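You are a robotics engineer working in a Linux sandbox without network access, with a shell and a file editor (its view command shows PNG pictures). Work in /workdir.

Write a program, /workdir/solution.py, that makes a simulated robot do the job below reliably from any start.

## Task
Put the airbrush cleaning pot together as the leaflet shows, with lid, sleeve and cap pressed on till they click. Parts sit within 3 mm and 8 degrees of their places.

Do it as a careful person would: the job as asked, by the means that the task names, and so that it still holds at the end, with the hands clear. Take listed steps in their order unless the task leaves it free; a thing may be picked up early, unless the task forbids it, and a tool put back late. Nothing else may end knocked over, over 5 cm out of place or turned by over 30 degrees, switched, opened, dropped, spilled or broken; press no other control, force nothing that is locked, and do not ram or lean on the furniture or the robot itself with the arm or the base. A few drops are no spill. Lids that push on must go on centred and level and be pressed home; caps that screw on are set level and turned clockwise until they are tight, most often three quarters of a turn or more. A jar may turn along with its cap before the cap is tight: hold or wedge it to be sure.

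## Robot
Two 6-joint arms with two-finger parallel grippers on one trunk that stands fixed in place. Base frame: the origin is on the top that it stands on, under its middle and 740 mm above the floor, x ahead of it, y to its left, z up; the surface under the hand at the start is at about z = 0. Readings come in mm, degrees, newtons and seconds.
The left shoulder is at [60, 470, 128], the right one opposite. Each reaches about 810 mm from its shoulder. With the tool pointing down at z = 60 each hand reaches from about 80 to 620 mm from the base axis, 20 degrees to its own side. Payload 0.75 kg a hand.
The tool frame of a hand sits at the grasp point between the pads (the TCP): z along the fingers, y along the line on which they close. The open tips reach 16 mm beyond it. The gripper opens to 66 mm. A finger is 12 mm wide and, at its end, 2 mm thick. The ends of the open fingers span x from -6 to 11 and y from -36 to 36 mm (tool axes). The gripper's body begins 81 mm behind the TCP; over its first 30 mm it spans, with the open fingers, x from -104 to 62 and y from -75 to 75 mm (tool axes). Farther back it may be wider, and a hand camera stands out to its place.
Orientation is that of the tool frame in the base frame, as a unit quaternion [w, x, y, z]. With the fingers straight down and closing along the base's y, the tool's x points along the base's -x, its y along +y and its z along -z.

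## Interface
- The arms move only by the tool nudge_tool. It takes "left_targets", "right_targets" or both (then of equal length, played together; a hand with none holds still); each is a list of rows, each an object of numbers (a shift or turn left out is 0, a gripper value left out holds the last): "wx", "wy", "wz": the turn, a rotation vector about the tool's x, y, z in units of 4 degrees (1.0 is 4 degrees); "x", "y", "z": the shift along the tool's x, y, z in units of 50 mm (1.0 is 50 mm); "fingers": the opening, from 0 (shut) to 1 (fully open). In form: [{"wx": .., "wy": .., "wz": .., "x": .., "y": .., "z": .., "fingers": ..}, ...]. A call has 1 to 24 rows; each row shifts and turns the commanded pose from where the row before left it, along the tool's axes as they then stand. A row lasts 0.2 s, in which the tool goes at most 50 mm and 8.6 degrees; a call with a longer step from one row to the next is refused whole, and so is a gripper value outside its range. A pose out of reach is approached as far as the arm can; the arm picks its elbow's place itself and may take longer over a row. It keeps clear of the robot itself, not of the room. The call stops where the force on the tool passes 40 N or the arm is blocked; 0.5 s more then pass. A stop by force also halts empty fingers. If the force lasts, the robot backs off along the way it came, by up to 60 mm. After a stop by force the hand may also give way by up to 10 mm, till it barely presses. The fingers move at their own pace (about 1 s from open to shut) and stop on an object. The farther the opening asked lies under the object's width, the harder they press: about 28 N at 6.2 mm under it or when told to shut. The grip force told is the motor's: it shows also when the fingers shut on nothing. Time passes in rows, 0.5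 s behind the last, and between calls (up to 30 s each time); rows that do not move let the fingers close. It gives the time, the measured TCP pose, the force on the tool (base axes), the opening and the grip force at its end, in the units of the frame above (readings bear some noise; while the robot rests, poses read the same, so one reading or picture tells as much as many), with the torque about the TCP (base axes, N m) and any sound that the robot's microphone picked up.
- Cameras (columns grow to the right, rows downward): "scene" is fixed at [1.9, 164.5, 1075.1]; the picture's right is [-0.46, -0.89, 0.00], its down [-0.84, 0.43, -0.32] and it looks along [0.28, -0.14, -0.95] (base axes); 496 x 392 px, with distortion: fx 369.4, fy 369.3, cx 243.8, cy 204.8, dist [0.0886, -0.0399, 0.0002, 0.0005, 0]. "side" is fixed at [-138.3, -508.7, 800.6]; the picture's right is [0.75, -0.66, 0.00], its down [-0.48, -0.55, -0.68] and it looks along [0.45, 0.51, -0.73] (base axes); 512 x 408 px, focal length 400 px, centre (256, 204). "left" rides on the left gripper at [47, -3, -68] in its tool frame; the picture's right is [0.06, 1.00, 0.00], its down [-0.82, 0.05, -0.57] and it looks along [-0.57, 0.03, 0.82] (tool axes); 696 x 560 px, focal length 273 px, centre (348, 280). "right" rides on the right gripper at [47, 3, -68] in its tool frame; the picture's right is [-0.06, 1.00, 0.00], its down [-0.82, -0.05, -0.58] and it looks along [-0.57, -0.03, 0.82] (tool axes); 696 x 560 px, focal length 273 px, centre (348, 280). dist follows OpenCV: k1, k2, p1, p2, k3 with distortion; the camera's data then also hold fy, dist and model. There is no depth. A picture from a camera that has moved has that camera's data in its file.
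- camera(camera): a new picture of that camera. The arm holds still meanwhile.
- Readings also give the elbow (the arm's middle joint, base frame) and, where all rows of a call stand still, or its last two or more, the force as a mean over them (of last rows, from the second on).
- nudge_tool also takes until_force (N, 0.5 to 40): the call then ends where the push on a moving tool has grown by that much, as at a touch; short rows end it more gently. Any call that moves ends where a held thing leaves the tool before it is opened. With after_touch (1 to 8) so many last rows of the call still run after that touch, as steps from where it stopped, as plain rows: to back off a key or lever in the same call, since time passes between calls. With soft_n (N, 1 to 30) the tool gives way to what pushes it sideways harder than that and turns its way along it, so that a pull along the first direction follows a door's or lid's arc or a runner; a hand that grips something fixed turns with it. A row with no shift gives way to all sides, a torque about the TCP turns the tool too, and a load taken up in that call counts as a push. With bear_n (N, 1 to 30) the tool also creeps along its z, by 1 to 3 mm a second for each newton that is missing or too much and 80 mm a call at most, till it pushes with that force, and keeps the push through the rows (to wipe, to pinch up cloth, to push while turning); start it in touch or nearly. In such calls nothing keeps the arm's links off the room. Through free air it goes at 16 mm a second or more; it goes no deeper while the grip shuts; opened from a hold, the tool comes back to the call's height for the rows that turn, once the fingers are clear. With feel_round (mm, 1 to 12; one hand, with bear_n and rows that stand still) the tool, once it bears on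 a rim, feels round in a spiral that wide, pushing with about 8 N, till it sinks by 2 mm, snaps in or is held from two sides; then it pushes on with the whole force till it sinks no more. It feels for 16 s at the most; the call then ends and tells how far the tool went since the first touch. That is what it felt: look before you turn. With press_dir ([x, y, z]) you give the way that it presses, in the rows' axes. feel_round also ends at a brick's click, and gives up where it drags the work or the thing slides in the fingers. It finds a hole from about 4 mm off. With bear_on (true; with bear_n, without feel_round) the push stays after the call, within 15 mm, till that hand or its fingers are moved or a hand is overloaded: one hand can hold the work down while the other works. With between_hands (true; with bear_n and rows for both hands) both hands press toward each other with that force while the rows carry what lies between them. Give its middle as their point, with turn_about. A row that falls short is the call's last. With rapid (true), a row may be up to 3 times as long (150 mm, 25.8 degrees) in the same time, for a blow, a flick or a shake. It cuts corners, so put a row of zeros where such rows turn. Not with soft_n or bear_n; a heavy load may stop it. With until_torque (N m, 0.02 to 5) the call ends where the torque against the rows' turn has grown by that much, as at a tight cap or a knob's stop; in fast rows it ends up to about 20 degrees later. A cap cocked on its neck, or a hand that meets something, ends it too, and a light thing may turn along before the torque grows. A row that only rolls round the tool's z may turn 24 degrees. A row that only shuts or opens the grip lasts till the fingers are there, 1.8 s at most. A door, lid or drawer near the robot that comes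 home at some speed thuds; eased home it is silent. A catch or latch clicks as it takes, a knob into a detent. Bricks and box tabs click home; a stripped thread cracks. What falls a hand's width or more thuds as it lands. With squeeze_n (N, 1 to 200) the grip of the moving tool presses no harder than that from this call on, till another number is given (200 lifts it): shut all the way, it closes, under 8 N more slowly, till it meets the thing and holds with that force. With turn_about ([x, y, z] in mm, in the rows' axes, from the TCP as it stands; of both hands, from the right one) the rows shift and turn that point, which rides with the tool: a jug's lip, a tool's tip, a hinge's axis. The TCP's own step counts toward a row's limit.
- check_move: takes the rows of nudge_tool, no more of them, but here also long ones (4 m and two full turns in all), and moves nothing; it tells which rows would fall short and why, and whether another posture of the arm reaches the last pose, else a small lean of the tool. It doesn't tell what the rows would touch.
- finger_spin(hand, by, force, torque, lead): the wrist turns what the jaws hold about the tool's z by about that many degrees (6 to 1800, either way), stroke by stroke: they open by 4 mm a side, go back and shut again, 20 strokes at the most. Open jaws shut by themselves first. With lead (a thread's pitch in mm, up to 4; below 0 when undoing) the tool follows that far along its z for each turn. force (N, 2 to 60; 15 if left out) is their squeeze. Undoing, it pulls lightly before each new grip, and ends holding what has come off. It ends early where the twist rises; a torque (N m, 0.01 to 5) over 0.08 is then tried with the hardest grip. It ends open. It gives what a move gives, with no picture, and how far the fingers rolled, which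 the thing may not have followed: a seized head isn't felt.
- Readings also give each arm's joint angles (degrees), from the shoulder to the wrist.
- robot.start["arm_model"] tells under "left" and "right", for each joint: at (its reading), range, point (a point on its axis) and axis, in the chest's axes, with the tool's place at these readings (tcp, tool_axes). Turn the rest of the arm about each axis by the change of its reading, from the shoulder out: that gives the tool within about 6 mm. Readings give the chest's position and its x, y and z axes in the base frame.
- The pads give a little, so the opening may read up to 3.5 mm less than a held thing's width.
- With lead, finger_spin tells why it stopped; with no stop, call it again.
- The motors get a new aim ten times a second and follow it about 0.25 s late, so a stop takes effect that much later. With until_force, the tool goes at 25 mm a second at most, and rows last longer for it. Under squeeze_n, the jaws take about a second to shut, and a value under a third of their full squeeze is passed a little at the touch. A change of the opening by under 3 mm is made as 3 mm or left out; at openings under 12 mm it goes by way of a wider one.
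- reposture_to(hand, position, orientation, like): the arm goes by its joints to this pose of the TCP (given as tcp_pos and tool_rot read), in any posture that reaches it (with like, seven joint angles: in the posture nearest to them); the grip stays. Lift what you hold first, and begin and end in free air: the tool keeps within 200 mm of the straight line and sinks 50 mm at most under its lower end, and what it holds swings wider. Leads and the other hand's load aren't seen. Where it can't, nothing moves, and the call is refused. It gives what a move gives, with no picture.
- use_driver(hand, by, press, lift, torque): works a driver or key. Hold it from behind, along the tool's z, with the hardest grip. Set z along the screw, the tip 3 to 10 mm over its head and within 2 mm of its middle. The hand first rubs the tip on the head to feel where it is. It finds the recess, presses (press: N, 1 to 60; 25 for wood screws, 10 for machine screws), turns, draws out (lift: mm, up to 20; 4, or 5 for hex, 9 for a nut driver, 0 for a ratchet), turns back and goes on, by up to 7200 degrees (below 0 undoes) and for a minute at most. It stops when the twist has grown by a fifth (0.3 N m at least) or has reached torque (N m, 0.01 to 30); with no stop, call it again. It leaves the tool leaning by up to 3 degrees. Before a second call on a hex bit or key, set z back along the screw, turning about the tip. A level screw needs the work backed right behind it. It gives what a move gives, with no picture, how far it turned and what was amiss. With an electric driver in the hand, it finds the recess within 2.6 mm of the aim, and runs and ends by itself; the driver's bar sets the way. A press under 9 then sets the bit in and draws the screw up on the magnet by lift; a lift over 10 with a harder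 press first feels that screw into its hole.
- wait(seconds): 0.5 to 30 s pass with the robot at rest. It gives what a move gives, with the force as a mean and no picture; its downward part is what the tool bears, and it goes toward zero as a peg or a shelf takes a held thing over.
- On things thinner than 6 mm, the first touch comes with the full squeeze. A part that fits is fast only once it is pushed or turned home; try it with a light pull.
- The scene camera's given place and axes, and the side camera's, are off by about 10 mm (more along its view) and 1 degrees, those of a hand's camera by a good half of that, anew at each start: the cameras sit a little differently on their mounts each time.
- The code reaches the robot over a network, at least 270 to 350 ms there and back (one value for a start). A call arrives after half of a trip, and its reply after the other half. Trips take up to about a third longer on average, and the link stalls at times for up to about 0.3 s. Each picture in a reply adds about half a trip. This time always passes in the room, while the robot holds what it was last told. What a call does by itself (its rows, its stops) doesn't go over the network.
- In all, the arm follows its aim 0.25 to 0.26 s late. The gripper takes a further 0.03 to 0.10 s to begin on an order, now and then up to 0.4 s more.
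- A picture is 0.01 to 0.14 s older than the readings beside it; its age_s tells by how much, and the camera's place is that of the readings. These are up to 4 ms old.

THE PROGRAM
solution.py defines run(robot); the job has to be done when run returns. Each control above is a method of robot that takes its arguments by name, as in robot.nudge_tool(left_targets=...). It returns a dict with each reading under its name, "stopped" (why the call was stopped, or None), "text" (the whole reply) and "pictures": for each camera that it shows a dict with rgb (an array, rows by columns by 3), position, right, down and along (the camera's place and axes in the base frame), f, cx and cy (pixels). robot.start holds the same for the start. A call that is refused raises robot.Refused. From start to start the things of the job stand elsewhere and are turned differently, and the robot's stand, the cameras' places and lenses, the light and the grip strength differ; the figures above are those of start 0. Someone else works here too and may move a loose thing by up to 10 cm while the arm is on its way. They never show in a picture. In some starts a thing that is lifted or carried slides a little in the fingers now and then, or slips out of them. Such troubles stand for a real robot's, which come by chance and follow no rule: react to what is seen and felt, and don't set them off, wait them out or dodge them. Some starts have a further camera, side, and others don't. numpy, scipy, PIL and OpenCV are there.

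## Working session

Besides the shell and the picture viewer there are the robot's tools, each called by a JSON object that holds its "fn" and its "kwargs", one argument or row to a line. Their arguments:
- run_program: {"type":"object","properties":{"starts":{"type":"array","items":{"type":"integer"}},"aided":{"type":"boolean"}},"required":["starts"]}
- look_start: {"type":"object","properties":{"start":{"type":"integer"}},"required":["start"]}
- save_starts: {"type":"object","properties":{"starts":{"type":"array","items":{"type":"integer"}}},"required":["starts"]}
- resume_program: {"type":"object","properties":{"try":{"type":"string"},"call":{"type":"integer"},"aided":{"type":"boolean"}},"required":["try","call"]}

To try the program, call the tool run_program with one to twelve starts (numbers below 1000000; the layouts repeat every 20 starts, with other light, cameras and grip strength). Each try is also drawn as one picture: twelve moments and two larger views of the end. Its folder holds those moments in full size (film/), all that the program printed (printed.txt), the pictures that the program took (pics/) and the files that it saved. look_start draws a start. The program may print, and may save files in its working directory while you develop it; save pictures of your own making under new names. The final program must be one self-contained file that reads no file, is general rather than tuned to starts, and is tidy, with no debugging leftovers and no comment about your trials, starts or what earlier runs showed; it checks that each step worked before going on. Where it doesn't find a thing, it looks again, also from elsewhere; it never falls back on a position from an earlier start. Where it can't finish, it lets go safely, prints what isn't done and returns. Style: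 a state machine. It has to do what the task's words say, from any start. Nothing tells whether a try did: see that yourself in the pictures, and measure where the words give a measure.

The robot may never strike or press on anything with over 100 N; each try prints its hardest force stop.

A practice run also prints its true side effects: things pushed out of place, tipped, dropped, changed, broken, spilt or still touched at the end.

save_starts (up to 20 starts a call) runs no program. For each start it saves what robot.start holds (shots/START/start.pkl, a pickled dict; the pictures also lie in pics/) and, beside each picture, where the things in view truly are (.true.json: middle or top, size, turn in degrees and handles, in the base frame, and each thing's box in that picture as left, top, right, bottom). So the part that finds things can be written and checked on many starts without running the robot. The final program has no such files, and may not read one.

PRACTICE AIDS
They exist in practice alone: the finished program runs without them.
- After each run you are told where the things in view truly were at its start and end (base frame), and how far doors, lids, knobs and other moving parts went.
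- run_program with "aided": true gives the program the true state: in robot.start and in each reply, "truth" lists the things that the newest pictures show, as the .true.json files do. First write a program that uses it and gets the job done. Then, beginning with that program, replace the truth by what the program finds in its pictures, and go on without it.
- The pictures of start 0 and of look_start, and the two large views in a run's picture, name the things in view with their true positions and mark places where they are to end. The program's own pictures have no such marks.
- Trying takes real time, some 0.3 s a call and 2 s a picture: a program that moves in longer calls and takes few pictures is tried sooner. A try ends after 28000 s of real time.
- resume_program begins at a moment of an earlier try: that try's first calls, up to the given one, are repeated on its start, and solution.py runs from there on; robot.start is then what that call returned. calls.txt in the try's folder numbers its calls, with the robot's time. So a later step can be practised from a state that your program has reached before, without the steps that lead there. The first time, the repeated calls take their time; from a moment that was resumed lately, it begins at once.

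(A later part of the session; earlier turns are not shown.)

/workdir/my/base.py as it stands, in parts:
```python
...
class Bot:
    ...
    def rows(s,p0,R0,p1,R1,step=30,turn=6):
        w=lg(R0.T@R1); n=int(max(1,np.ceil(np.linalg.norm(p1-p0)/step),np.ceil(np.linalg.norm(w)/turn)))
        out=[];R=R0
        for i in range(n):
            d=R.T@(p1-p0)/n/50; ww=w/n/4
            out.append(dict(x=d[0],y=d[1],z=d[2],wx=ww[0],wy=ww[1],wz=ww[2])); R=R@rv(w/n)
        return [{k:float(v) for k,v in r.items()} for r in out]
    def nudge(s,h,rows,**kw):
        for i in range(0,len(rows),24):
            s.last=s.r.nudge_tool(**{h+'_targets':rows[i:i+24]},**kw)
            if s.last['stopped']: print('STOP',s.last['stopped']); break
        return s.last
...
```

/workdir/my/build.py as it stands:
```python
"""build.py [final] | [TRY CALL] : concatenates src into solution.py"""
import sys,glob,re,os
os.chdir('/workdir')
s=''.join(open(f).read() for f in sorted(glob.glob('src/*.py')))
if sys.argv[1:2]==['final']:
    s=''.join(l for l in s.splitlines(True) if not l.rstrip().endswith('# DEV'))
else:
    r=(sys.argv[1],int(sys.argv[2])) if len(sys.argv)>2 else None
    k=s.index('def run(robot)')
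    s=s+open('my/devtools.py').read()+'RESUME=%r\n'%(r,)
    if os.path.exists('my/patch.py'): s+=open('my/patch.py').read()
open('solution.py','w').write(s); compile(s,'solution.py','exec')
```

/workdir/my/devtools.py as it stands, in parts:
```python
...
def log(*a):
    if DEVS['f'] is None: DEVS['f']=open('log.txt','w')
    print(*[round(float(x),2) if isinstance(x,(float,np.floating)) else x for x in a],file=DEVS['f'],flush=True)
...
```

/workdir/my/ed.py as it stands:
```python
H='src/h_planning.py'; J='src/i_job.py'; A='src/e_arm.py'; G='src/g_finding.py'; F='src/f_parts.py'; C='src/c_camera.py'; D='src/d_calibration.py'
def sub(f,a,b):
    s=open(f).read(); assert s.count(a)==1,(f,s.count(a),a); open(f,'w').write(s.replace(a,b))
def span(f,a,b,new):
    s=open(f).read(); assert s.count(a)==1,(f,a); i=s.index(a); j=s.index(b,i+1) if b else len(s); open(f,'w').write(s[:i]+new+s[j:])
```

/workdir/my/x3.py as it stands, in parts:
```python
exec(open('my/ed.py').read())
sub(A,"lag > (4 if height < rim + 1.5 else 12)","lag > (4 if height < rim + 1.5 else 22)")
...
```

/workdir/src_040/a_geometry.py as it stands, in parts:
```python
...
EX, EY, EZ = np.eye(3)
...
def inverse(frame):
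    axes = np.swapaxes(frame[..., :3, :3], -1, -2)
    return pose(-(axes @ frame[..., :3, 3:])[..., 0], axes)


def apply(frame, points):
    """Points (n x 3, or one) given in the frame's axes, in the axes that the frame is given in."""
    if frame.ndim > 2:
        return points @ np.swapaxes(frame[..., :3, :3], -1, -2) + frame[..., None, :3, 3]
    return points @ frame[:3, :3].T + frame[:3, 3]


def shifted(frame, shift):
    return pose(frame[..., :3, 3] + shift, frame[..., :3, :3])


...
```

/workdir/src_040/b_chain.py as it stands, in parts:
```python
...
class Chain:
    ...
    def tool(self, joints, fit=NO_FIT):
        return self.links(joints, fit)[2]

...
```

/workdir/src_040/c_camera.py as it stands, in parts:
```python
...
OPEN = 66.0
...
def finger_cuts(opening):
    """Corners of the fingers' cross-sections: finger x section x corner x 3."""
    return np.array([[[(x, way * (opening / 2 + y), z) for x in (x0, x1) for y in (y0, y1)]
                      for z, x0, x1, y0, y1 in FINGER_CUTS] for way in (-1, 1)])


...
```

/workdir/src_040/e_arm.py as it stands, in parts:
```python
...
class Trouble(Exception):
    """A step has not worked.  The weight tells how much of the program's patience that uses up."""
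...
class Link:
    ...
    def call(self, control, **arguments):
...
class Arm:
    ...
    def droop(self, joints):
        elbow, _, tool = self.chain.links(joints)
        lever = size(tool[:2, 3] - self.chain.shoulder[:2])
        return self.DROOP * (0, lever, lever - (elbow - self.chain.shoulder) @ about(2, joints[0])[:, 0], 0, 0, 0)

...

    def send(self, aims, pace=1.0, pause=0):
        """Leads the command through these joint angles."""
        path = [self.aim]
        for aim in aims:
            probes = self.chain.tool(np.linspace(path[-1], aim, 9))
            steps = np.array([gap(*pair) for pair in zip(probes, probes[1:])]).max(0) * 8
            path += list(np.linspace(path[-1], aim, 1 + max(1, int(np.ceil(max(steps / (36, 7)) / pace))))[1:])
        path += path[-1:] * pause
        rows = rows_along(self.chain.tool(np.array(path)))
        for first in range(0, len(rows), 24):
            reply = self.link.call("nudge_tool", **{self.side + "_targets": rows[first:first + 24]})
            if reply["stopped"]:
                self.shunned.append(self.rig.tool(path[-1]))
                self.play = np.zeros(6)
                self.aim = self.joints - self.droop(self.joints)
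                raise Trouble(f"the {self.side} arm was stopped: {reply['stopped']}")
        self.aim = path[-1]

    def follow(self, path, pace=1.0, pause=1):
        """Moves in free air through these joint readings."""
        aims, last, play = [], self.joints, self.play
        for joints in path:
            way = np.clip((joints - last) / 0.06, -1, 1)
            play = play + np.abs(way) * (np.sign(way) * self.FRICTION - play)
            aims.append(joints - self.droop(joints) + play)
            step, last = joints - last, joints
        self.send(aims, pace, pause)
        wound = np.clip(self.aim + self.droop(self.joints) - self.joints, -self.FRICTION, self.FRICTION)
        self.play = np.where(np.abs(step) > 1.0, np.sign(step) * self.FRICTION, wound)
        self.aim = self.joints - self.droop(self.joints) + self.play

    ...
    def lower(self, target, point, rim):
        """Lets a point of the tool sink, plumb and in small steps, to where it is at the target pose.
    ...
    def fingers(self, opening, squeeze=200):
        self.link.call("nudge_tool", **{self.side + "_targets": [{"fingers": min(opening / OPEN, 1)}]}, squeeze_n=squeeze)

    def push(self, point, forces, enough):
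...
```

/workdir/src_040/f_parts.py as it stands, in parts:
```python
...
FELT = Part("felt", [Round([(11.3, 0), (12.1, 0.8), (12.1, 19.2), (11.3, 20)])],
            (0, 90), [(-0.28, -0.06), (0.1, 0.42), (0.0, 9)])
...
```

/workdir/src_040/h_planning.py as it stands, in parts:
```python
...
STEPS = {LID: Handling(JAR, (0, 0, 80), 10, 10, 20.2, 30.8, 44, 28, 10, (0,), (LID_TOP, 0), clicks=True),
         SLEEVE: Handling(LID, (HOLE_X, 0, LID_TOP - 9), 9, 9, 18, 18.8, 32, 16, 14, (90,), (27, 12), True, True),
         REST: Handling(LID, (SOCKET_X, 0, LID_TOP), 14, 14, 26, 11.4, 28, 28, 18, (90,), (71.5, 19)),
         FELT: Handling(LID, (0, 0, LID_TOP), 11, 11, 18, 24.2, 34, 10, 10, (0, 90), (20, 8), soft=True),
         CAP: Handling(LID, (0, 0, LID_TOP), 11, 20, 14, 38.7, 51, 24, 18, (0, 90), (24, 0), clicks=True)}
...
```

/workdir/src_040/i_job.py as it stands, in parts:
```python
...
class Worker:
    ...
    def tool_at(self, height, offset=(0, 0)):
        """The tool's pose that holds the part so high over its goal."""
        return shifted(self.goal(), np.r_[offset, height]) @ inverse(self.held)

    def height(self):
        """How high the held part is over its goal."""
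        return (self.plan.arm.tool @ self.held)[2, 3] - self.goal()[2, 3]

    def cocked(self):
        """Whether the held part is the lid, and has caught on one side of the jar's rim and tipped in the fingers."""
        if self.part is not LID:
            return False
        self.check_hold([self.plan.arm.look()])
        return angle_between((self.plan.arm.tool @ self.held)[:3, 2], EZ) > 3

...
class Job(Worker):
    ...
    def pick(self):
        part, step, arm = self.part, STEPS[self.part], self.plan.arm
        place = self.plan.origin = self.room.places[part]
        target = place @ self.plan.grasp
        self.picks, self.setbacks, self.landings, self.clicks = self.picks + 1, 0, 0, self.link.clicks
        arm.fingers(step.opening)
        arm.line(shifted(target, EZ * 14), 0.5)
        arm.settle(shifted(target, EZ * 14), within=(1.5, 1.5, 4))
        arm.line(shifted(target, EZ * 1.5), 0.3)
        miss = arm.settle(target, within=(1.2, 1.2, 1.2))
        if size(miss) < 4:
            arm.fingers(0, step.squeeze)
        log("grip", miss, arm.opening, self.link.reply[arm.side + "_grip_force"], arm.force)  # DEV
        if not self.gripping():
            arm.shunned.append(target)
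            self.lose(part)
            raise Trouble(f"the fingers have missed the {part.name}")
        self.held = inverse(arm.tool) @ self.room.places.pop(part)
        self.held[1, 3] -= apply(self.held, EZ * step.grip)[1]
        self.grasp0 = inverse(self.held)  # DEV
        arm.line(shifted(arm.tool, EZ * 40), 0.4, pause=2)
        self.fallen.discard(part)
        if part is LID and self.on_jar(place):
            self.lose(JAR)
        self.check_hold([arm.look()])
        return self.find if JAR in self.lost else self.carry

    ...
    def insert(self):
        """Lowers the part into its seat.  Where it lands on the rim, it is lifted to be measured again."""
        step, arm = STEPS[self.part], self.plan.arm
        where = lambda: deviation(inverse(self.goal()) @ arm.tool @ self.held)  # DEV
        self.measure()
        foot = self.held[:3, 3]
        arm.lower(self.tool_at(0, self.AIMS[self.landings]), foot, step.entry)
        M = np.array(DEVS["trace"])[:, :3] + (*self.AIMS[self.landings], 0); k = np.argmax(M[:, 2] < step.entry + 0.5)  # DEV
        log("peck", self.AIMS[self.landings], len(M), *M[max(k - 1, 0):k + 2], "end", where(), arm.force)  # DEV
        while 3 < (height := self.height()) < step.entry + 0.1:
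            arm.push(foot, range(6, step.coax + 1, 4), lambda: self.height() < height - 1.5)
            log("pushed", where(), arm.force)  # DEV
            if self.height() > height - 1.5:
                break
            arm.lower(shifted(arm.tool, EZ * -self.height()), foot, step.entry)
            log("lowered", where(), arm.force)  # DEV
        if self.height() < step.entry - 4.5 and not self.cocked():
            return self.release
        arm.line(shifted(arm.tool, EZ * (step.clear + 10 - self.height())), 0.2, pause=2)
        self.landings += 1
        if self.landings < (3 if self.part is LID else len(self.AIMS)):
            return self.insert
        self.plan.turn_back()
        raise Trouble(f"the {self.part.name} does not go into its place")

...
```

```bash
cd /workdir; cat > my/z1.py <<'EOF'
exec(open('my/ed.py').read())
span(A,'''        for first in range(0, len(rows), 24):''','''    def follow(''','''        for first in range(0, len(rows), 24):
            if stop := self.nudge(rows[first:first + 24]):
                self.shunned.append(self.rig.tool(path[-1]))
                raise Trouble(f"the {self.side} arm was stopped: {stop}")
        self.aim = path[-1]

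''')
sub(A,'''    def send(self, aims''','''    def nudge(self, rows, **options):
        """Plays rows.  Returns why they were stopped, if they were; the command then starts anew where the arm is."""
        stop = self.link.call("nudge_tool", **{self.side + "_targets": rows}, **options)["stopped"]
        if stop:
            self.aim, self.play = self.joints - self.droop(self.joints), np.zeros(6)
        return stop

    def send(self, aims''')
sub(A,'''        self.link.call("nudge_tool", **{self.side + "_targets": [{"fingers": min(opening / OPEN, 1)}]}, squeeze_n=squeeze)
''','''        """Opens or shuts the fingers.  False if the force on the hand has stopped them."""
        return not self.nudge([{"fingers": min(opening / OPEN, 1)}], squeeze_n=squeeze)
''')
sub(J,'''            arm.fingers(step.opening)
            if arm.opening > step.width + 2:
''','''            if arm.fingers(step.opening) and arm.opening > step.width + 2:
''')
sub(J,'''    def cocked(self):''','''    def floor(self):
        """How high over its seat the held part has to be let go, for the fingers to open above the rim."""
        if self.part is not FELT:
            return 0.0
        tips = apply(inverse(self.held), finger_cuts(self.plan.arm.opening)[:, 0].reshape(-1, 3))
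        return np.clip(STEPS[FELT].entry + 3 - tips[:, 2].min(), 0, 5)

    def cocked(self):''')
sub(J,'''        foot = self.held[:3, 3]
        arm.lower(self.tool_at(0, self.AIMS[self.landings]), foot, step.entry)
''','''        foot, floor = self.held[:3, 3], self.floor()
        arm.lower(self.tool_at(floor, self.AIMS[self.landings]), foot, step.entry - floor)
''')
sub(J,'''+ (*self.AIMS[self.landings], 0); k''','''+ (*self.AIMS[self.landings], floor); k''')
sub(J,'''log("peck", self.AIMS[self.landings], len(M),''','''log("peck", self.AIMS[self.landings], floor, len(M),''')
sub(J,'''        while 3 < (height := self.height()) < step.entry + 0.1:''','''        while max(3, floor + 1.4) < (height := self.height()) < step.entry + 0.1:''')
sub(J,'''            arm.lower(shifted(arm.tool, EZ * -self.height()), foot, step.entry)''','''            arm.lower(shifted(arm.tool, EZ * (floor - self.height())), foot, step.entry - floor)''')
EOF
python my/z1.py && python my/build.py && cat my/sm.py my/y10.py; grep -h "stopped in" runs/0[34]*/log.txt | cut -c1-200 | sort | uniq -c | sort -rn | head -20
```

```text
"""sm.py RUNNO : one line for each try"""
import sys,glob,re
for r in sorted(glob.glob('/workdir/runs/%s_*'%sys.argv[1]),key=lambda r:int(r.split('start')[1])):
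    L=open(r+'/log.txt').read().replace('np.float64','').splitlines()
    c=lambda s:''.join('%s%d '%(p[0],n) for p in ('lid','sleeve','rest','felt','cap') if (n:=sum(l.startswith('== %s %s'%(s,p)) for l in L))>(0 if s=='press' and p in('rest','felt') else 1))
    T=[l for l in L if 'TRUTH' in l]; z=[float(x) for x in re.findall(r', (-?[\d.]+)\] y',T[-1])] if T else []
    print(r.split('/')[-1],'OK ' if len(z)==5 and max(abs(a-b) for a,b in zip(z,(49,54,85,59,61)))<=1 else 'BAD %s'%z,'ins',c('insert'),'| pick',c('pick'),'| press',c('press'),'| check',c('check') if False else '', 'JAM'*any('JAM' in l for l in L))
    for l in L:
        if l.startswith('TROUBLE') or l.startswith('      call') and not l.endswith("None ['heard: snap']"): print('     ',l.strip()[:200])
import glob,re,sys
for r in sorted(glob.glob('runs/%s_*'%sys.argv[2])):
    L=open(r+'/log.txt').read().splitlines(); st=None; o=''
    for l in L:
        if l.startswith('=='): st=l.split()[1:3]
        if st==['insert',sys.argv[1]]:
            if l.startswith('peck'): v=re.search(r'end \[([^\]]*)\]',l).group(1).split(); o+=' | %.1f'%float(v[2])
            if l.startswith(('pushed','lowered')): v=re.search(r'\[([^\]]*)\]',l).group(1).split(); o+=' %s%.1f'%(l[0],float(v[2]))
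            if l.strip().startswith('push '): o+=' ^'
        if st==['check',sys.argv[1]] and ' sits ' in l and '=>' not in o: v=re.findall(r'\[([^\]]*)\]',l)[-1].split(); o+=' => z%.1f t%.1f'%(float(v[2]),(float(v[3])**2+float(v[4])**2)**.5)
    print(r[5:].replace('start',''),o)
      7 TROUBLE Trouble('the right arm was stopped: stopped in row 3 (right hand): the force on the tool passed its limit at 40 N (the readings are from after the stop); the commanded pose is now the measured
      1 TROUBLE Trouble('the right arm was stopped: stopped in row 7 (right hand): the held thing left the tool; the commanded pose is now the measured one') 
      1 TROUBLE Trouble('the right arm was stopped: stopped in row 3 (right hand): the force on the tool passed its limit at 41 N (the readings are from after the stop); the commanded pose is now the measured
      1 TROUBLE Trouble('the right arm was stopped: stopped in row 1 (right hand): the force on the tool passed its limit at 41 N (the readings are from after the stop); the commanded pose is now the measured
      1 TROUBLE Trouble('the left arm was stopped: stopped in row 8 (left hand): the held thing left the tool; the commanded pose is now the measured one') 
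      1 TROUBLE Trouble('the left arm was stopped: stopped in row 7 (left hand): the held thing left the tool; the commanded pose is now the measured one') 
      1 TROUBLE Trouble('the left arm was stopped: stopped in row 5 (left hand): the held thing left the tool; the commanded pose is now the measured one') 
      1 TROUBLE Trouble('the left arm was stopped: stopped in row 4 (left hand): the held thing left the tool; the commanded pose is now the measured one') 
      1 TROUBLE Trouble('the left arm was stopped: stopped in row 4 (left hand): the force on the tool passed its limit at 40 N (the readings are from after the stop); the commanded pose is now the measured o
      1 TROUBLE Trouble('the left arm was stopped: stopped in row 1 (left hand): the held thing left the tool; the commanded pose is now the measured one') 
      1       call 792 {} stopped in row 3 (right hand): the force on the tool passed its limit at 40 N (the readings are from after the stop); the commanded pose is now the measured one []
      1       call 756 {} stopped in row 3 (right hand): the force on the tool passed its limit at 40 N (the readings are from after the stop); the commanded pose is now the measured one []
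      1       call 723 {} stopped in row 3 (right hand): the force on the tool passed its limit at 41 N (the readings are from after the stop); the commanded pose is now the measured one []
      1       call 598 {} stopped in row 3 (right hand): the force on the tool passed its limit at 40 N (the readings are from after the stop); the commanded pose is now the measured one []
      1       call 58 {} stopped in row 8 (left hand): the held thing left the tool; the commanded pose is now the measured one []
      1       call 57 {} stopped in row 4 (left hand): the held thing left the tool; the commanded pose is now the measured one []
      1       call 567 {} stopped in row 3 (right hand): the force on the tool passed its limit at 40 N (the readings are from after the stop); the commanded pose is now the measured one []
      1       call 532 {} stopped in row 3 (right hand): the force on the tool passed its limit at 40 N (the readings are from after the stop); the commanded pose is now the measured one []
      1       call 50 {} stopped in row 7 (left hand): the held thing left the tool; the commanded pose is now the measured one ['heard: thud']
      1       call 50 {} stopped in row 1 (left hand): the held thing left the tool; the commanded pose is now the measured one []
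```

View /workdir/runs/040_start54/film.png

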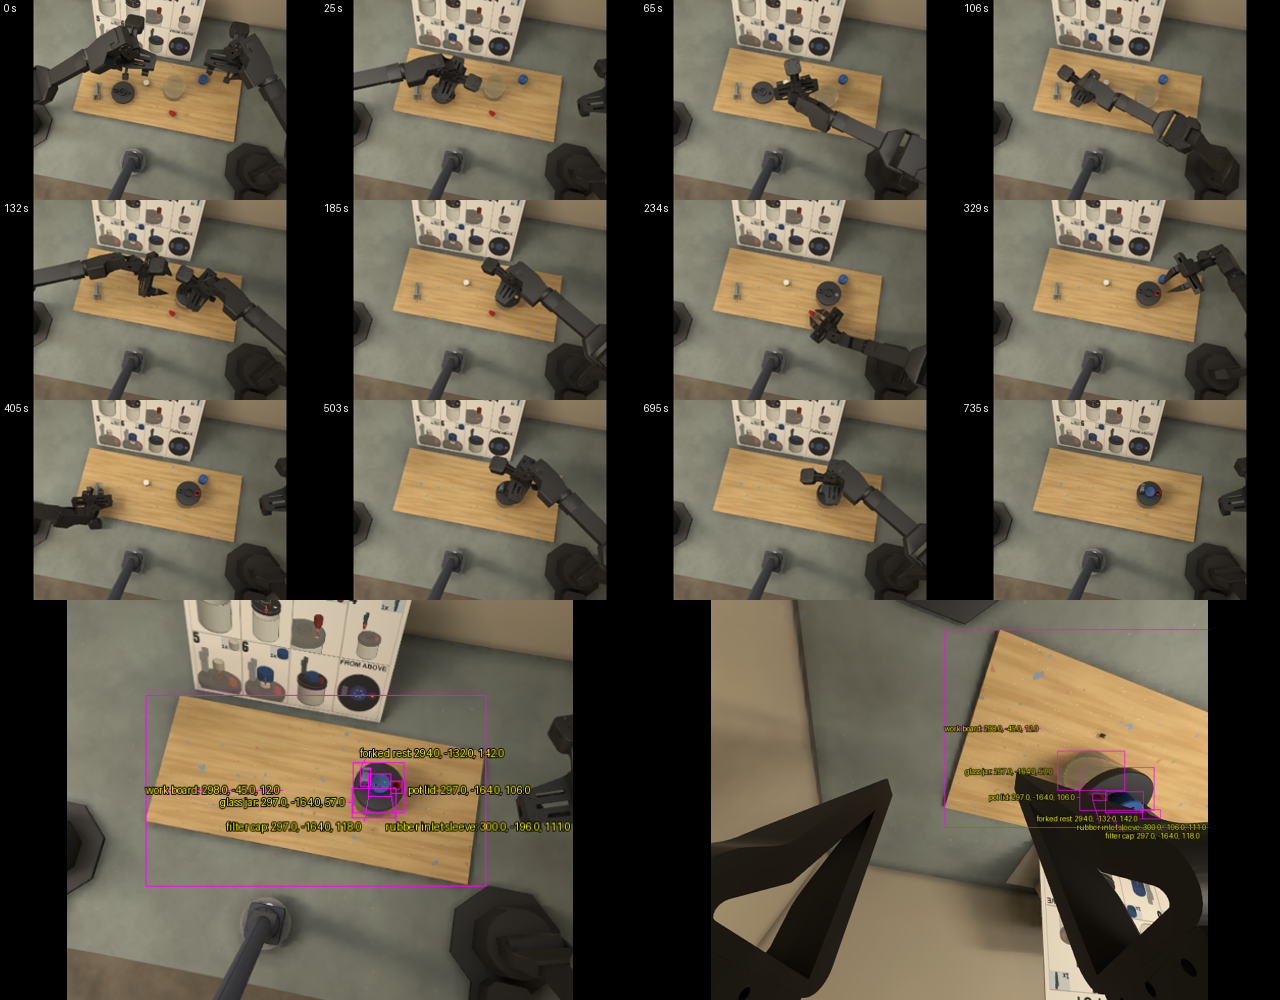

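```bash
cd /workdir; for s in runs/040_start*; do echo $s $(grep TRUTH $s/log.txt | head -1 | cut -c1-60) "=>" $(grep TRUTH $s/log.txt | tail -1 | cut -c1-240); done; ls runs/040_start54 | grep -v "^[kvot][0-9]"; cat shots/1000/pics/*scene.true.json | head -80
```

```text
runs/040_start44 TRUTH lid [0.0, 0.0, 50.0] y-92.0 t0; jar [250. -8. 57. => TRUTH lid [0.0, 0.0, 49.0] y-89.0 t0; sleeve [1.0, -31.0, 54.0] y-158.0 t0; rest [0.0, 32.0, 85.0] y-89.0 t0; filter [0.0, 0.0, 59.0] y167.0 t0; cap [0.0, 0.0, 61.0] y-147.0 t0; jar [251. -8. 57.]
runs/040_start47 TRUTH lid [-1.0, 0.0, 50.0] y-87.0 t0; jar [191. -47. 57 => TRUTH lid [0.0, 0.0, 49.0] y-86.0 t0; sleeve [2.0, -31.0, 54.0] y-134.0 t0; rest [-2.0, 32.0, 85.0] y-86.0 t0; filter [0.0, -1.0, 59.0] y135.0 t0; cap [0.0, 0.0, 61.0] y-9.0 t0; jar [187. -37. 57.]
runs/040_start52 TRUTH lid [0.0, 0.0, 50.0] y-87.0 t0; jar [243. -19. 57. => TRUTH lid [0.0, 0.0, 49.0] y-85.0 t0; sleeve [2.0, -31.0, 54.0] y-2.0 t0; rest [-3.0, 32.0, 85.0] y-86.0 t0; filter [0.0, 1.0, 59.0] y81.0 t0; cap [0.0, 0.0, 61.0] y-106.0 t0; jar [245. -20. 57.]
runs/040_start53 TRUTH lid [0.0, 0.0, 50.0] y-89.0 t0; jar [218. -95. 57. => TRUTH lid [0.0, 0.0, 49.0] y-88.0 t0; sleeve [1.0, -31.0, 54.0] y-157.0 t0; rest [-1.0, 32.0, 85.0] y-88.0 t0; filter [-1.0, 1.0, 59.0] y117.0 t0; cap [0.0, 0.0, 61.0] y122.0 t0; jar [217. -95. 57.]
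runs/040_start54 TRUTH lid [0.0, 0.0, 50.0] y-92.0 t0; jar [ 289. -162. => TRUTH lid [0.0, 0.0, 49.0] y-84.0 t0; sleeve [3.0, -32.0, 54.0] y-154.0 t0; rest [-3.0, 32.0, 85.0] y-84.0 t0; filter [-1.0, 0.0, 59.0] y57.0 t0; cap [0.0, 0.0, 61.0] y60.0 t0; jar [ 297. -164. 57.]
runs/040_start55 TRUTH lid [0.0, 0.0, 50.0] y-90.0 t0; jar [395. -97. 57. => TRUTH lid [0.0, 0.0, 49.0] y-89.0 t0; sleeve [1.0, -31.0, 54.0] y-155.0 t0; rest [-1.0, 32.0, 85.0] y-90.0 t0; filter [-1.0, 0.0, 59.0] y-74.0 t0; cap [0.0, 0.0, 61.0] y-173.0 t0; jar [395. -95. 57.]
runs/040_start56 TRUTH lid [1.0, 0.0, 50.0] y-90.0 t0; jar [340. -9. 57. => TRUTH lid [0.0, 0.0, 49.0] y-90.0 t0; sleeve [1.0, -31.0, 54.0] y-157.0 t0; rest [0.0, 32.0, 85.0] y-91.0 t0; filter [0.0, 1.0, 59.0] y-134.0 t0; cap [0.0, 0.0, 61.0] y-144.0 t0; jar [342. -7. 57.]
runs/040_start57 TRUTH lid [0.0, 0.0, 50.0] y-88.0 t0; jar [443. -53. 57. => TRUTH lid [0.0, 0.0, 49.0] y-83.0 t0; sleeve [4.0, -32.0, 54.0] y-172.0 t0; rest [-4.0, 31.0, 85.0] y-84.0 t0; filter [1.0, 0.0, 59.0] y68.0 t0; cap [0.0, 0.0, 61.0] y-72.0 t0; jar [446. -49. 57.]
runs/040_start58 TRUTH lid [0.0, 0.0, 50.0] y-92.0 t0; jar [341. -8. 57. => TRUTH lid [0.0, 0.0, 49.0] y-89.0 t0; sleeve [1.0, -32.0, 54.0] y-85.0 t0; rest [-1.0, 32.0, 85.0] y-91.0 t0; filter [0.0, 1.0, 59.0] y-164.0 t0; cap [0.0, 0.0, 61.0] y90.0 t0; jar [343. -5. 57.]
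runs/040_start59 TRUTH lid [1.0, -1.0, 50.0] y-89.0 t0; jar [ 335. -189. => TRUTH lid [0.0, 0.0, 49.0] y-90.0 t0; sleeve [0.0, -31.0, 54.0] y-150.0 t0; rest [0.0, 32.0, 85.0] y-91.0 t0; filter [0.0, 1.0, 59.0] y150.0 t0; cap [0.0, 0.0, 61.0] y50.0 t0; jar [ 338. -189. 57.]
runs/040_start60 TRUTH lid [0.0, 1.0, 50.0] y-95.0 t0; jar [288. -21. 57. => TRUTH lid [0.0, 0.0, 49.0] y-95.0 t0; sleeve [-2.0, -31.0, 54.0] y-146.0 t0; rest [3.0, 32.0, 85.0] y-94.0 t0; filter [1.0, 0.0, 59.0] y-45.0 t0; cap [0.0, 0.0, 61.0] y90.0 t0; jar [289. -21. 57.]
runs/040_start61 TRUTH lid [-1.0, 0.0, 50.0] y-90.0 t0; jar [296. 39. 57 => TRUTH lid [0.0, 0.0, 49.0] y-92.0 t0; sleeve [-1.0, -32.0, 54.0] y-168.0 t0; rest [1.0, 32.0, 85.0] y-92.0 t0; filter [1.0, 1.0, 59.0] y-155.0 t0; cap [0.0, 0.0, 61.0] y-104.0 t0; jar [297. 39. 57.]
calls.txt
film
film.png
log.txt
pics
printed.txt
solution.py
{"time_s": 0.0, "things": [{"name": "glass jar", "centre": [288.0, -20.0, 57.0], "size": [88.0, 88.0, 90.0], "yaw": 87.0, "tilt": 0, "foot_top_z": [12.0, 102.0], "box": [233, 162, 267, 202]}, {"name": "forked rest", "centre": [217.0, 244.0, 18.0], "size": [12.0, 26.0, 72.0], "yaw": -170.0, "tilt": 90, "foot_top_z": [12.0, 24.0], "box": [144, 187, 154, 213]}, {"name": "felt filter", "centre": [325.0, -105.0, 22.0], "size": [24.0, 24.0, 20.0], "yaw": -39.0, "tilt": 0, "foot_top_z": [12.0, 32.0], "box": [277, 172, 286, 183]}, {"name": "pot lid", "centre": [184.0, 134.0, 26.0], "size": [97.0, 97.0, 28.0], "yaw": -130.0, "tilt": 0, "foot_top_z": [12.0, 40.0], "box": [169, 199, 206, 235]}, {"name": "rubber inlet sleeve", "centre": [185.0, -306.0, 21.0], "size": [19.0, 18.0, 27.0], "yaw": 143.0, "tilt": 90, "foot_top_z": [12.0, 30.0], "box": [344, 231, 356, 242]}, {"name": "filter cap", "centre": [193.0, 10.0,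 24.0], "size": [39.0, 39.0, 24.0], "yaw": 47.0, "tilt": 0, "foot_top_z": [12.0, 36.0], "box": [226, 211, 240, 227]}, {"name": "display stand box", "centre": [322.0, 674.0, 8.0], "size": [36.0, 50.0, 16.0], "yaw": -92.0, "tilt": 0, "foot_top_z": [0.0, 16.0], "box": [6, 136, 12, 153]}, {"name": "cleaning pot leaflet", "centre": [529.0, 19.0, 133.0], "size": [420.0, 193.0, 265.0], "yaw": -90.0, "tilt": 0, "foot_top_z": [0.0, 265.0], "box": [165, 29, 337, 148]}]}
```

{"fn": "run_program", "kwargs": {
  "starts": [54,62,63,64,65,66,67,68,69,70,71,72],
  "aided": true
}}

```text
start 54: the program ran to its end; ended at 698 s after 453 calls; force stops 0; side effects: none; picture: runs/041_start54/film.png
truly, at the start (base frame, mm): glass jar middle [317.0, -104.0, 57.0], turned 39.0 degrees; forked rest middle [253.0, 216.0, 18.0], turned -165.0 degrees; felt filter middle [328.0, 16.0, 22.0], turned 32.0 degrees; pot lid middle [268.0, 105.0, 26.0], turned -90.0 degrees; rubber inlet sleeve middle [221.0, -115.0, 21.0], turned -29.0 degrees; filter cap middle [391.0, -218.0, 24.0], turned -91.0 degrees; work board middle [298.0, -45.0, 12.0], turned -90.0 degrees; cleaning pot leaflet middle [563.0, 60.0, 133.0], turned -89.0 degrees
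truly, at the end (base frame, mm): glass jar middle [319.0, -101.0, 57.0], turned 40.0 degrees; forked rest middle [320.0, -69.0, 142.0], turned -93.0 degrees; felt filter middle [319.0, -101.0, 116.0], turned 60.0 degrees; pot lid middle [319.0, -101.0, 106.0], turned -93.0 degrees; rubber inlet sleeve middle [317.0, -133.0, 111.0], turned -160.0 degrees; filter cap middle [319.0, -101.0, 118.0], turned -75.0 degrees; work board middle [299.0, -45.0, 12.0], turned -90.0 degrees
the lid is in its place
the sleeve is in its place
the rest is in its place
the felt is in its place
the cap is in its place
the pot is put together

start 62: the program ran to its end; ended at 718 s after 469 calls; force stops 0; side effects: none; picture: runs/041_start62/film.png
truly, at the start (base frame, mm): glass jar middle [334.0, 11.0, 57.0], turned -103.0 degrees; forked rest middle [207.0, 259.0, 18.0], turned -165.0 degrees; felt filter middle [348.0, -105.0, 22.0], turned -105.0 degrees; pot lid middle [210.0, 160.0, 26.0], turned -79.0 degrees; rubber inlet sleeve middle [170.0, -99.0, 21.0], turned -180.0 degrees; filter cap middle [307.0, 110.0, 24.0], turned 36.0 degrees; work board middle [254.0, -2.0, 12.0], turned -90.0 degrees; cleaning pot leaflet middle [521.0, 3.0, 133.0], turned -92.0 degrees
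truly, at the end (base frame, mm): glass jar middle [333.0, 14.0, 57.0], turned -105.0 degrees; forked rest middle [334.0, 46.0, 142.0], turned -91.0 degrees; felt filter middle [333.0, 13.0, 116.0], turned -106.0 degrees; pot lid middle [333.0, 14.0, 106.0], turned -91.0 degrees; rubber inlet sleeve middle [333.0, -18.0, 111.0], turned -171.0 degrees; filter cap middle [333.0, 14.0, 118.0], turned -20.0 degrees
the lid is in its place
the sleeve is in its place
the rest is in its place
the felt is in its place
the cap is in its place
the pot is put together

start 63: the program ran to its end; ended at 691 s after 437 calls; force stops 0; side effects: none; picture: runs/041_start63/film.png
truly, at the start (base frame, mm): glass jar middle [348.0, 13.0, 57.0], turned 26.0 degrees; forked rest middle [203.0, 286.0, 18.0], turned -164.0 degrees; felt filter middle [235.0, 169.0, 22.0], turned 29.0 degrees; pot lid middle [208.0, 78.0, 26.0], turned 76.0 degrees; rubber inlet sleeve middle [220.0, -265.0, 21.0], turned -89.0 degrees; filter cap middle [325.0, -162.0, 24.0], turned -45.0 degrees; cleaning pot leaflet middle [528.0, -12.0, 133.0], turned -90.0 degrees; work board middle [255.0, 27.0, 12.0], turned -88.0 degrees
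truly, at the end (base frame, mm): glass jar middle [350.0, 13.0, 57.0], turned 25.0 degrees; forked rest middle [346.0, 45.0, 142.0], turned -85.0 degrees; felt filter middle [349.0, 13.0, 116.0], turned 5.0 degrees; pot lid middle [350.0, 13.0, 106.0], turned -84.0 degrees; rubber inlet sleeve middle [353.0, -18.0, 111.0], turned -170.0 degrees; filter cap middle [350.0, 13.0, 118.0], turned -65.0 degrees
carry: the left arm was stopped: stopped in row 18 (left hand): the held thing left the tool; the commanded pose is now the measured one
the lid is in its place
the sleeve is in its place
the rest is in its place
the felt is in its place
the cap is in its place
the pot is put together

start 64: the program ran to its end; ended at 778 s after 500 calls; force stops 0; side effects: none; picture: runs/041_start64/film.png
truly, at the start (base frame, mm): glass jar middle [250.0, -8.0, 57.0], turned -129.0 degrees; forked rest middle [200.0, 289.0, 18.0], turned -164.0 degrees; felt filter middle [303.0, -166.0, 22.0], turned 126.0 degrees; pot lid middle [214.0, 155.0, 26.0], turned 15.0 degrees; rubber inlet sleeve middle [175.0, -136.0, 21.0], turned 155.0 degrees; filter cap middle [348.0, -108.0, 24.0], turned 179.0 degrees; display stand box middle [322.0, 674.0, 8.0], turned -92.0 degrees; cleaning pot leaflet middle [529.0, -22.0, 133.0], turned -90.0 degrees
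truly, at the end (base frame, mm): glass jar middle [251.0, -5.0, 57.0], turned -126.0 degrees; forked rest middle [248.0, 27.0, 142.0], turned -86.0 degrees; felt filter middle [251.0, -4.0, 116.0], turned 173.0 degrees; pot lid middle [251.0, -5.0, 106.0], turned -85.0 degrees; rubber inlet sleeve middle [253.0, -36.0, 111.0], turned -133.0 degrees; filter cap middle [251.0, -5.0, 118.0], turned -140.0 degrees; display stand box middle [322.0, 674.0, 8.0], turned -92.0 degrees
the lid is in its place
the sleeve is in its place
the rest is in its place
the felt is in its place
the cap is in its place
the pot is put together

start 65: the program ran to its end; ended at 686 s after 436 calls; force stops 0; side effects: none; picture: runs/041_start65/film.png
truly, at the start (base frame, mm): glass jar middle [356.0, -186.0, 57.0], turned 126.0 degrees; forked rest middle [208.0, 249.0, 18.0], turned -167.0 degrees; felt filter middle [334.0, -91.0, 22.0], turned -41.0 degrees; pot lid middle [189.0, 107.0, 26.0], turned -86.0 degrees; rubber inlet sleeve middle [183.0, -142.0, 26.0], turned -90.0 degrees; filter cap middle [320.0, 22.0, 24.0], turned -59.0 degrees; display stand box middle [322.0, 674.0, 8.0], turned -92.0 degrees
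truly, at the end (base frame, mm): glass jar middle [354.0, -185.0, 57.0], turned 127.0 degrees; forked rest middle [354.0, -153.0, 142.0], turned -91.0 degrees; felt filter middle [355.0, -185.0, 116.0], turned -104.0 degrees; pot lid middle [354.0, -185.0, 106.0], turned -89.0 degrees; rubber inlet sleeve middle [355.0, -217.0, 111.0], turned -96.0 degrees; filter cap middle [354.0, -185.0, 118.0], turned -38.0 degrees; display stand box middle [322.0, 674.0, 8.0], turned -92.0 degrees
the lid is in its place
the sleeve is in its place
the rest is in its place
the felt is in its place
the cap is in its place
the pot is put together

start 66: the program ran to its end; ended at 746 s after 471 calls; force stops 0; side effects: none; picture: runs/041_start66/film.png
truly, at the start (base frame, mm): glass jar middle [298.0, -22.0, 57.0], turned -155.0 degrees; forked rest middle [271.0, 270.0, 18.0], turned -161.0 degrees; felt filter middle [451.0, -158.0, 22.0], turned -161.0 degrees; pot lid middle [323.0, 140.0, 26.0], turned 31.0 degrees; rubber inlet sleeve middle [286.0, -305.0, 21.0], turned -164.0 degrees; filter cap middle [292.0, -146.0, 24.0], turned 55.0 degrees; display stand box middle [422.0, 674.0, 8.0], turned -92.0 degrees
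truly, at the end (base frame, mm): glass jar middle [298.0, -21.0, 57.0], turned -152.0 degrees; forked rest middle [295.0, 11.0, 142.0], turned -84.0 degrees; felt filter middle [297.0, -21.0, 116.0], turned 157.0 degrees; pot lid middle [298.0, -21.0, 106.0], turned -84.0 degrees; rubber inlet sleeve middle [301.0, -52.0, 111.0], turned -133.0 degrees; filter cap middle [298.0, -21.0, 118.0], turned 59.0 degrees
the lid is in its place
the sleeve is in its place
the rest is in its place
the felt is in its place
the cap is in its place
the pot is put together

start 67: the program ran to its end; ended at 689 s after 438 calls; force stops 0; side effects: none; picture: runs/041_start67/film.png
truly, at the start (base frame, mm): glass jar middle [191.0, -48.0, 57.0], turned 97.0 degrees; forked rest middle [177.0, 288.0, 18.0], turned -162.0 degrees; felt filter middle [344.0, -75.0, 22.0], turned 126.0 degrees; pot lid middle [291.0, 184.0, 26.0], turned -39.0 degrees; rubber inlet sleeve middle [183.0, -206.0, 21.0], turned -111.0 degrees; filter cap middle [326.0, 14.0, 24.0], turned 18.0 degrees; display stand box middle [322.0, 674.0, 8.0], turned -92.0 degrees; cleaning pot leaflet middle [517.0, 24.0, 133.0], turned -91.0 degrees
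truly, at the end (base frame, mm): glass jar middle [191.0, -42.0, 57.0], turned 95.0 degrees; forked rest middle [190.0, -10.0, 142.0], turned -88.0 degrees; felt filter middle [190.0, -41.0, 116.0], turned 134.0 degrees; pot lid middle [191.0, -42.0, 106.0], turned -88.0 degrees; rubber inlet sleeve middle [192.0, -73.0, 111.0], turned -138.0 degrees; filter cap middle [191.0, -42.0, 118.0], turned -11.0 degrees; display stand box middle [322.0, 674.0, 8.0], turned -92.0 degrees
the lid is in its place
the sleeve is in its place
the rest is in its place
the felt is in its place
the cap is in its place
the pot is put together

start 68: the program ran to its end; ended at 648 s after 403 calls; force stops 0; side effects: none; picture: runs/041_start68/film.png
truly, at the start (base frame, mm): glass jar middle [326.0, 0.0, 57.0], turned -137.0 degrees; forked rest middle [310.0, 300.0, 18.0], turned -167.0 degrees; felt filter middle [359.0, -158.0, 22.0], turned -179.0 degrees; pot lid middle [409.0, 170.0, 26.0], turned -112.0 degrees; rubber inlet sleeve middle [305.0, -250.0, 21.0], turned 21.0 degrees; filter cap middle [305.0, -163.0, 24.0], turned -58.0 degrees; display stand box middle [422.0, 674.0, 8.0], turned -92.0 degrees; cleaning pot leaflet middle [615.0, -62.0, 133.0], turned -90.0 degrees; work board middle [344.0, 38.0, 12.0], turned -92.0 degrees
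truly, at the end (base frame, mm): glass jar middle [326.0, 4.0, 57.0], turned -134.0 degrees; forked rest middle [326.0, 36.0, 142.0], turned -90.0 degrees; felt filter middle [327.0, 4.0, 116.0], turned -179.0 degrees; pot lid middle [326.0, 4.0, 106.0], turned -89.0 degrees; rubber inlet sleeve middle [326.0, -27.0, 111.0], turned -158.0 degrees; filter cap middle [326.0, 4.0, 118.0], turned -25.0 degrees; display stand box middle [422.0, 674.0, 8.0], turned -92.0 degrees
the lid is in its place
the sleeve is in its place
the rest is in its place
the felt is in its place
the cap is in its place
the pot is put together

start 69: the program ran to its end; ended at 729 s after 459 calls; force stops 0; side effects: none; picture: runs/041_start69/film.png
truly, at the start (base frame, mm): glass jar middle [294.0, -72.0, 57.0], turned 5.0 degrees; forked rest middle [211.0, 247.0, 18.0], turned -167.0 degrees; felt filter middle [208.0, 43.0, 22.0], turned -48.0 degrees; pot lid middle [273.0, 142.0, 26.0], turned 129.0 degrees; rubber inlet sleeve middle [327.0, -237.0, 21.0], turned -29.0 degrees; filter cap middle [198.0, -182.0, 24.0], turned 40.0 degrees; cleaning pot leaflet middle [523.0, 57.0, 133.0], turned -92.0 degrees; work board middle [251.0, -14.0, 12.0], turned -91.0 degrees
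truly, at the end (base frame, mm): glass jar middle [293.0, -69.0, 57.0], turned 3.0 degrees; forked rest middle [295.0, -38.0, 142.0], turned -93.0 degrees; felt filter middle [293.0, -70.0, 116.0], turned -33.0 degrees; pot lid middle [293.0, -69.0, 106.0], turned -94.0 degrees; rubber inlet sleeve middle [291.0, -101.0, 111.0], turned 178.0 degrees; filter cap middle [293.0, -69.0, 118.0], turned 55.0 degrees; display stand box middle [322.0, 674.0, 8.0], turned -92.0 degrees
the lid is in its place
the sleeve is in its place
the rest is in its place
the felt is in its place
the cap is in its place
the pot is put together

start 70: the program ran to its end; ended at 750 s after 526 calls; force stops 0; side effects: none; picture: runs/041_start70/film.png
truly, at the start (base frame, mm): glass jar middle [361.0, -18.0, 57.0], turned 101.0 degrees; forked rest middle [302.0, 271.0, 18.0], turned -164.0 degrees; felt filter middle [402.0, 72.0, 22.0], turned -23.0 degrees; pot lid middle [318.0, 160.0, 26.0], turned -89.0 degrees; rubber inlet sleeve middle [282.0, -120.0, 26.0], turned -89.0 degrees; filter cap middle [371.0, -126.0, 24.0], turned 159.0 degrees; work board middle [351.0, 11.0, 12.0], turned -89.0 degrees; cleaning pot leaflet middle [633.0, -12.0, 133.0], turned -90.0 degrees
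truly, at the end (base frame, mm): glass jar middle [362.0, -17.0, 57.0], turned 104.0 degrees; forked rest middle [360.0, 14.0, 142.0], turned -86.0 degrees; felt filter middle [362.0, -18.0, 116.0], turned -42.0 degrees; pot lid middle [362.0, -17.0, 106.0], turned -86.0 degrees; rubber inlet sleeve middle [364.0, -49.0, 111.0], turned -84.0 degrees; filter cap middle [362.0, -17.0, 118.0], turned 173.0 degrees; display stand box middle [422.0, 674.0, 8.0], turned -92.0 degrees
the lid is in its place
the sleeve is in its place
the rest is in its place
the felt is in its place
the cap is in its place
the pot is put together

start 71: the program ran to its end; ended at 716 s after 446 calls; force stops 0; side effects: none; picture: runs/041_start71/film.png
truly, at the start (base frame, mm): glass jar middle [211.0, 4.0, 57.0], turned -23.0 degrees; forked rest middle [220.0, 294.0, 18.0], turned -164.0 degrees; felt filter middle [369.0, -69.0, 22.0], turned -13.0 degrees; pot lid middle [255.0, 181.0, 26.0], turned -105.0 degrees; rubber inlet sleeve middle [265.0, -234.0, 21.0], turned -168.0 degrees; filter cap middle [205.0, -147.0, 24.0], turned 38.0 degrees; work board middle [264.0, 34.0, 12.0], turned -90.0 degrees; cleaning pot leaflet middle [528.0, -12.0, 133.0], turned -90.0 degrees
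truly, at the end (base frame, mm): glass jar middle [210.0, 6.0, 57.0], turned -24.0 degrees; forked rest middle [211.0, 38.0, 142.0], turned -92.0 degrees; felt filter middle [210.0, 6.0, 116.0], turned -46.0 degrees; pot lid middle [210.0, 6.0, 106.0], turned -91.0 degrees; rubber inlet sleeve middle [210.0, -25.0, 111.0], turned -136.0 degrees; filter cap middle [210.0, 6.0, 118.0], turned 66.0 degrees
carry: the left arm was stopped: stopped in row 5 (left hand): the held thing left the tool; the commanded pose is now the measured one
the lid is in its place
the sleeve is in its place
the rest is in its place
the felt is in its place
the cap is in its place
the pot is put together

start 72: the program ran to its end; ended at 711 s after 409 calls; force stops 0; side effects: none; picture: runs/041_start72/film.png
truly, at the start (base frame, mm): glass jar middle [278.0, -67.0, 57.0], turned 165.0 degrees; forked rest middle [211.0, 256.0, 18.0], turned -164.0 degrees; felt filter middle [281.0, -223.0, 22.0], turned 34.0 degrees; pot lid middle [288.0, 115.0, 26.0], turned 90.0 degrees; rubber inlet sleeve middle [178.0, 125.0, 21.0], turned 99.0 degrees; filter cap middle [369.0, -92.0, 24.0], turned -72.0 degrees; work board middle [261.0, -4.0, 12.0], turned -89.0 degrees; cleaning pot leaflet middle [532.0, -36.0, 133.0], turned -90.0 degrees
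truly, at the end (base frame, mm): glass jar middle [278.0, -65.0, 57.0], turned 167.0 degrees; forked rest middle [276.0, -33.0, 142.0], turned -87.0 degrees; felt filter middle [279.0, -65.0, 116.0], turned 79.0 degrees; pot lid middle [278.0, -65.0, 106.0], turned -85.0 degrees; rubber inlet sleeve middle [281.0, -97.0, 111.0], turned 5.0 degrees; filter cap middle [278.0, -65.0, 118.0], turned -140.0 degrees
the lid is in its place
the sleeve is in its place
the rest is in its place
the felt is in its place
the cap is in its place
the pot is put together
```

```bash
cd /workdir; rm -rf src_041; cp -r src src_041; python my/sm.py 041; for p in lid sleeve rest felt cap; do echo $p; python my/y10.py $p 041; done; df -h /workdir | tail -1; du -sh runs
```

```text
041_start54 OK  ins r2  | pick  | press  | check  
041_start62 OK  ins  | pick  | press  | check  
041_start63 OK  ins f2  | pick  | press  | check  
      call 54 {} stopped in row 18 (left hand): the held thing left the tool; the commanded pose is now the measured one []
      TROUBLE Trouble('the left arm was stopped: stopped in row 18 (left hand): the held thing left the tool; the commanded pose is now the measured one')
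041_start64 OK  ins l2 r2  | pick s2  | press  | check  
041_start65 OK  ins  | pick  | press  | check  
041_start66 OK  ins  | pick  | press  | check  
041_start67 OK  ins r2  | pick  | press  | check  
041_start68 OK  ins  | pick  | press  | check  
041_start69 OK  ins  | pick  | press  | check  
041_start70 OK  ins f4  | pick  | press  | check  
041_start71 OK  ins  | pick l2  | press  | check  
      call 51 {} stopped in row 5 (left hand): the held thing left the tool; the commanded pose is now the measured one []
      TROUBLE Trouble('the left arm was stopped: stopped in row 5 (left hand): the held thing left the tool; the commanded pose is now the measured one')
041_start72 OK  ins  | pick  | press  | check  
lid
041_54  | 1.6 => z1.6 t0.3
041_62  | 1.5 => z1.4 t0.6
041_63  => z1.4 t0.6
041_64  | 10.4 | 7.0 ^ p5.2 l1.8 => z1.6 t0.2
041_65  | 4.8 ^ p1.7 l1.2 => z1.0 t0.4
041_66  | 3.2 ^ p1.5 l1.3 => z0.7 t0.2
041_67  | 1.4 => z1.9 t0.1
041_68  | 1.2 => z1.4 t0.4
041_69  | 1.0 => z1.1 t0.2
041_70  | 2.5 => z1.0 t0.2
041_71  | 1.3 => z1.0 t0.5
041_72  | 1.5 => z1.3 t0.3
sleeve
041_54  | 1.4 => z1.0 t0.4
041_62  | 0.8 => z2.0 t0.4
041_63  | 4.7 ^ p2.7 l1.0 => z1.9 t0.4
041_64  | 1.9 => z1.2 t0.5
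041_65  | 6.8 ^ ^ ^ p2.4 l0.4 => z1.3 t1.2
041_66  | 9.0 ^ ^ ^ p2.6 l1.7 => z1.2 t0.1
041_67  | 7.9 ^ ^ p4.5 l0.9 => z1.6 t0.3
041_68  | 8.4 ^ ^ p4.8 l4.2 ^ ^ p1.5 l1.0 => z1.9 t0.4
041_69  | 1.9 => z1.3 t0.7
041_70  | 2.4 => z2.0 t1.6
041_71  | 0.6 => z1.8 t0.6
041_72  | 2.9 => z1.5 t0.1
rest
041_54  | 14.6 | 13.6 ^ ^ ^ p1.9 l0.8 => z0.4 t0.2
041_62  | 13.0 ^ p11.3 l0.6 => z1.9 t1.4
041_63  | 13.1 ^ p10.8 l0.2 => z1.0 t1.2
041_64  | 14.5 | 13.7 ^ ^ ^ p2.9 l1.9 => z0.1 t0.3
041_65  | 14.1 ^ p7.1 l4.3 ^ p1.0 l1.0 => z0.1 t0.4
041_66  | 13.7 ^ ^ p5.2 l2.1 => z0.6 t0.6
041_67  | 14.7 | 13.0 ^ ^ ^ p3.8 l3.4 ^ ^ p3.1 => z0.5 t0.2
041_68  | 12.9 ^ ^ ^ p4.7 l2.4 => z1.7 t1.9
041_69  | 12.6 ^ p8.1 l0.7 => z0.6 t0.6
041_70  | 13.2 ^ ^ ^ p0.5 l0.7 => z1.2 t2.1
041_71  | 12.7 ^ ^ p7.5 l5.1 ^ ^ p2.1 l0.5 => z1.5 t2.5
041_72  | 13.4 ^ ^ p3.3 l0.4 => z1.8 t2.3
felt
041_54  | 3.3 => z0.5 t0.8
041_62  | 10.6 ^ ^ p7.4 l4.6 ^ ^ p1.7 l0.9 => z-0.1 t0.1
041_63  | 9.8 ^ ^ p13.3 | 7.3 ^ p2.1 l0.3 => z-0.8 t0.3
041_64  | 2.4 => z1.0 t0.3
041_65  | 3.4 => z0.4 t0.6
041_66  | 7.3 ^ ^ p3.0 l0.4 => z-0.3 t0.8
041_67  | 2.3 => z-0.0 t0.6
041_68  | 0.2 => z0.3 t0.4
041_69  | 6.1 ^ p3.8 l1.9 => z0.3 t0.4
041_70  | 10.3 ^ ^ p11.3 | 9.8 ^ ^ p9.9 | 10.2 ^ ^ p10.3 | -0.1 => z1.0 t0.3
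041_71  | 0.7 => z-0.3 t0.5
041_72  | 0.7 => z0.7 t0.7
cap
041_54  | 10.3 ^ ^ p7.6 l0.9 => z1.7 t1.4
041_62  | 10.3 ^ ^ p6.7 l3.3 ^ p1.7 l1.4 => z1.5 t1.0
041_63  | 10.6 ^ p7.6 l1.0 => z1.9 t0.4
041_64  | 6.7 ^ p2.9 l1.9 => z1.6 t1.1
041_65  | 1.4 => z1.6 t0.8
041_66  | 8.0 ^ ^ p4.2 l1.2 => z1.2 t0.7
041_67  | 10.3 ^ ^ ^ p8.2 l4.1 ^ ^ ^ ^ p4.9 => z1.4 t1.0
041_68  | 6.2 ^ ^ p3.6 l3.0 ^ ^ ^ ^ p2.4 => z0.5 t0.3
041_69  | 2.6 => z1.6 t0.1
041_70  | 9.9 ^ p4.5 l1.9 => z1.6 t0.3
041_71  | 4.8 ^ p3.1 l1.2 => z1.4 t1.0
041_72  | 8.9 ^ p6.5 l1.4 => z1.5 t0.9
/dev/vda        252G   22G   60G  27% /
20G	runs
```

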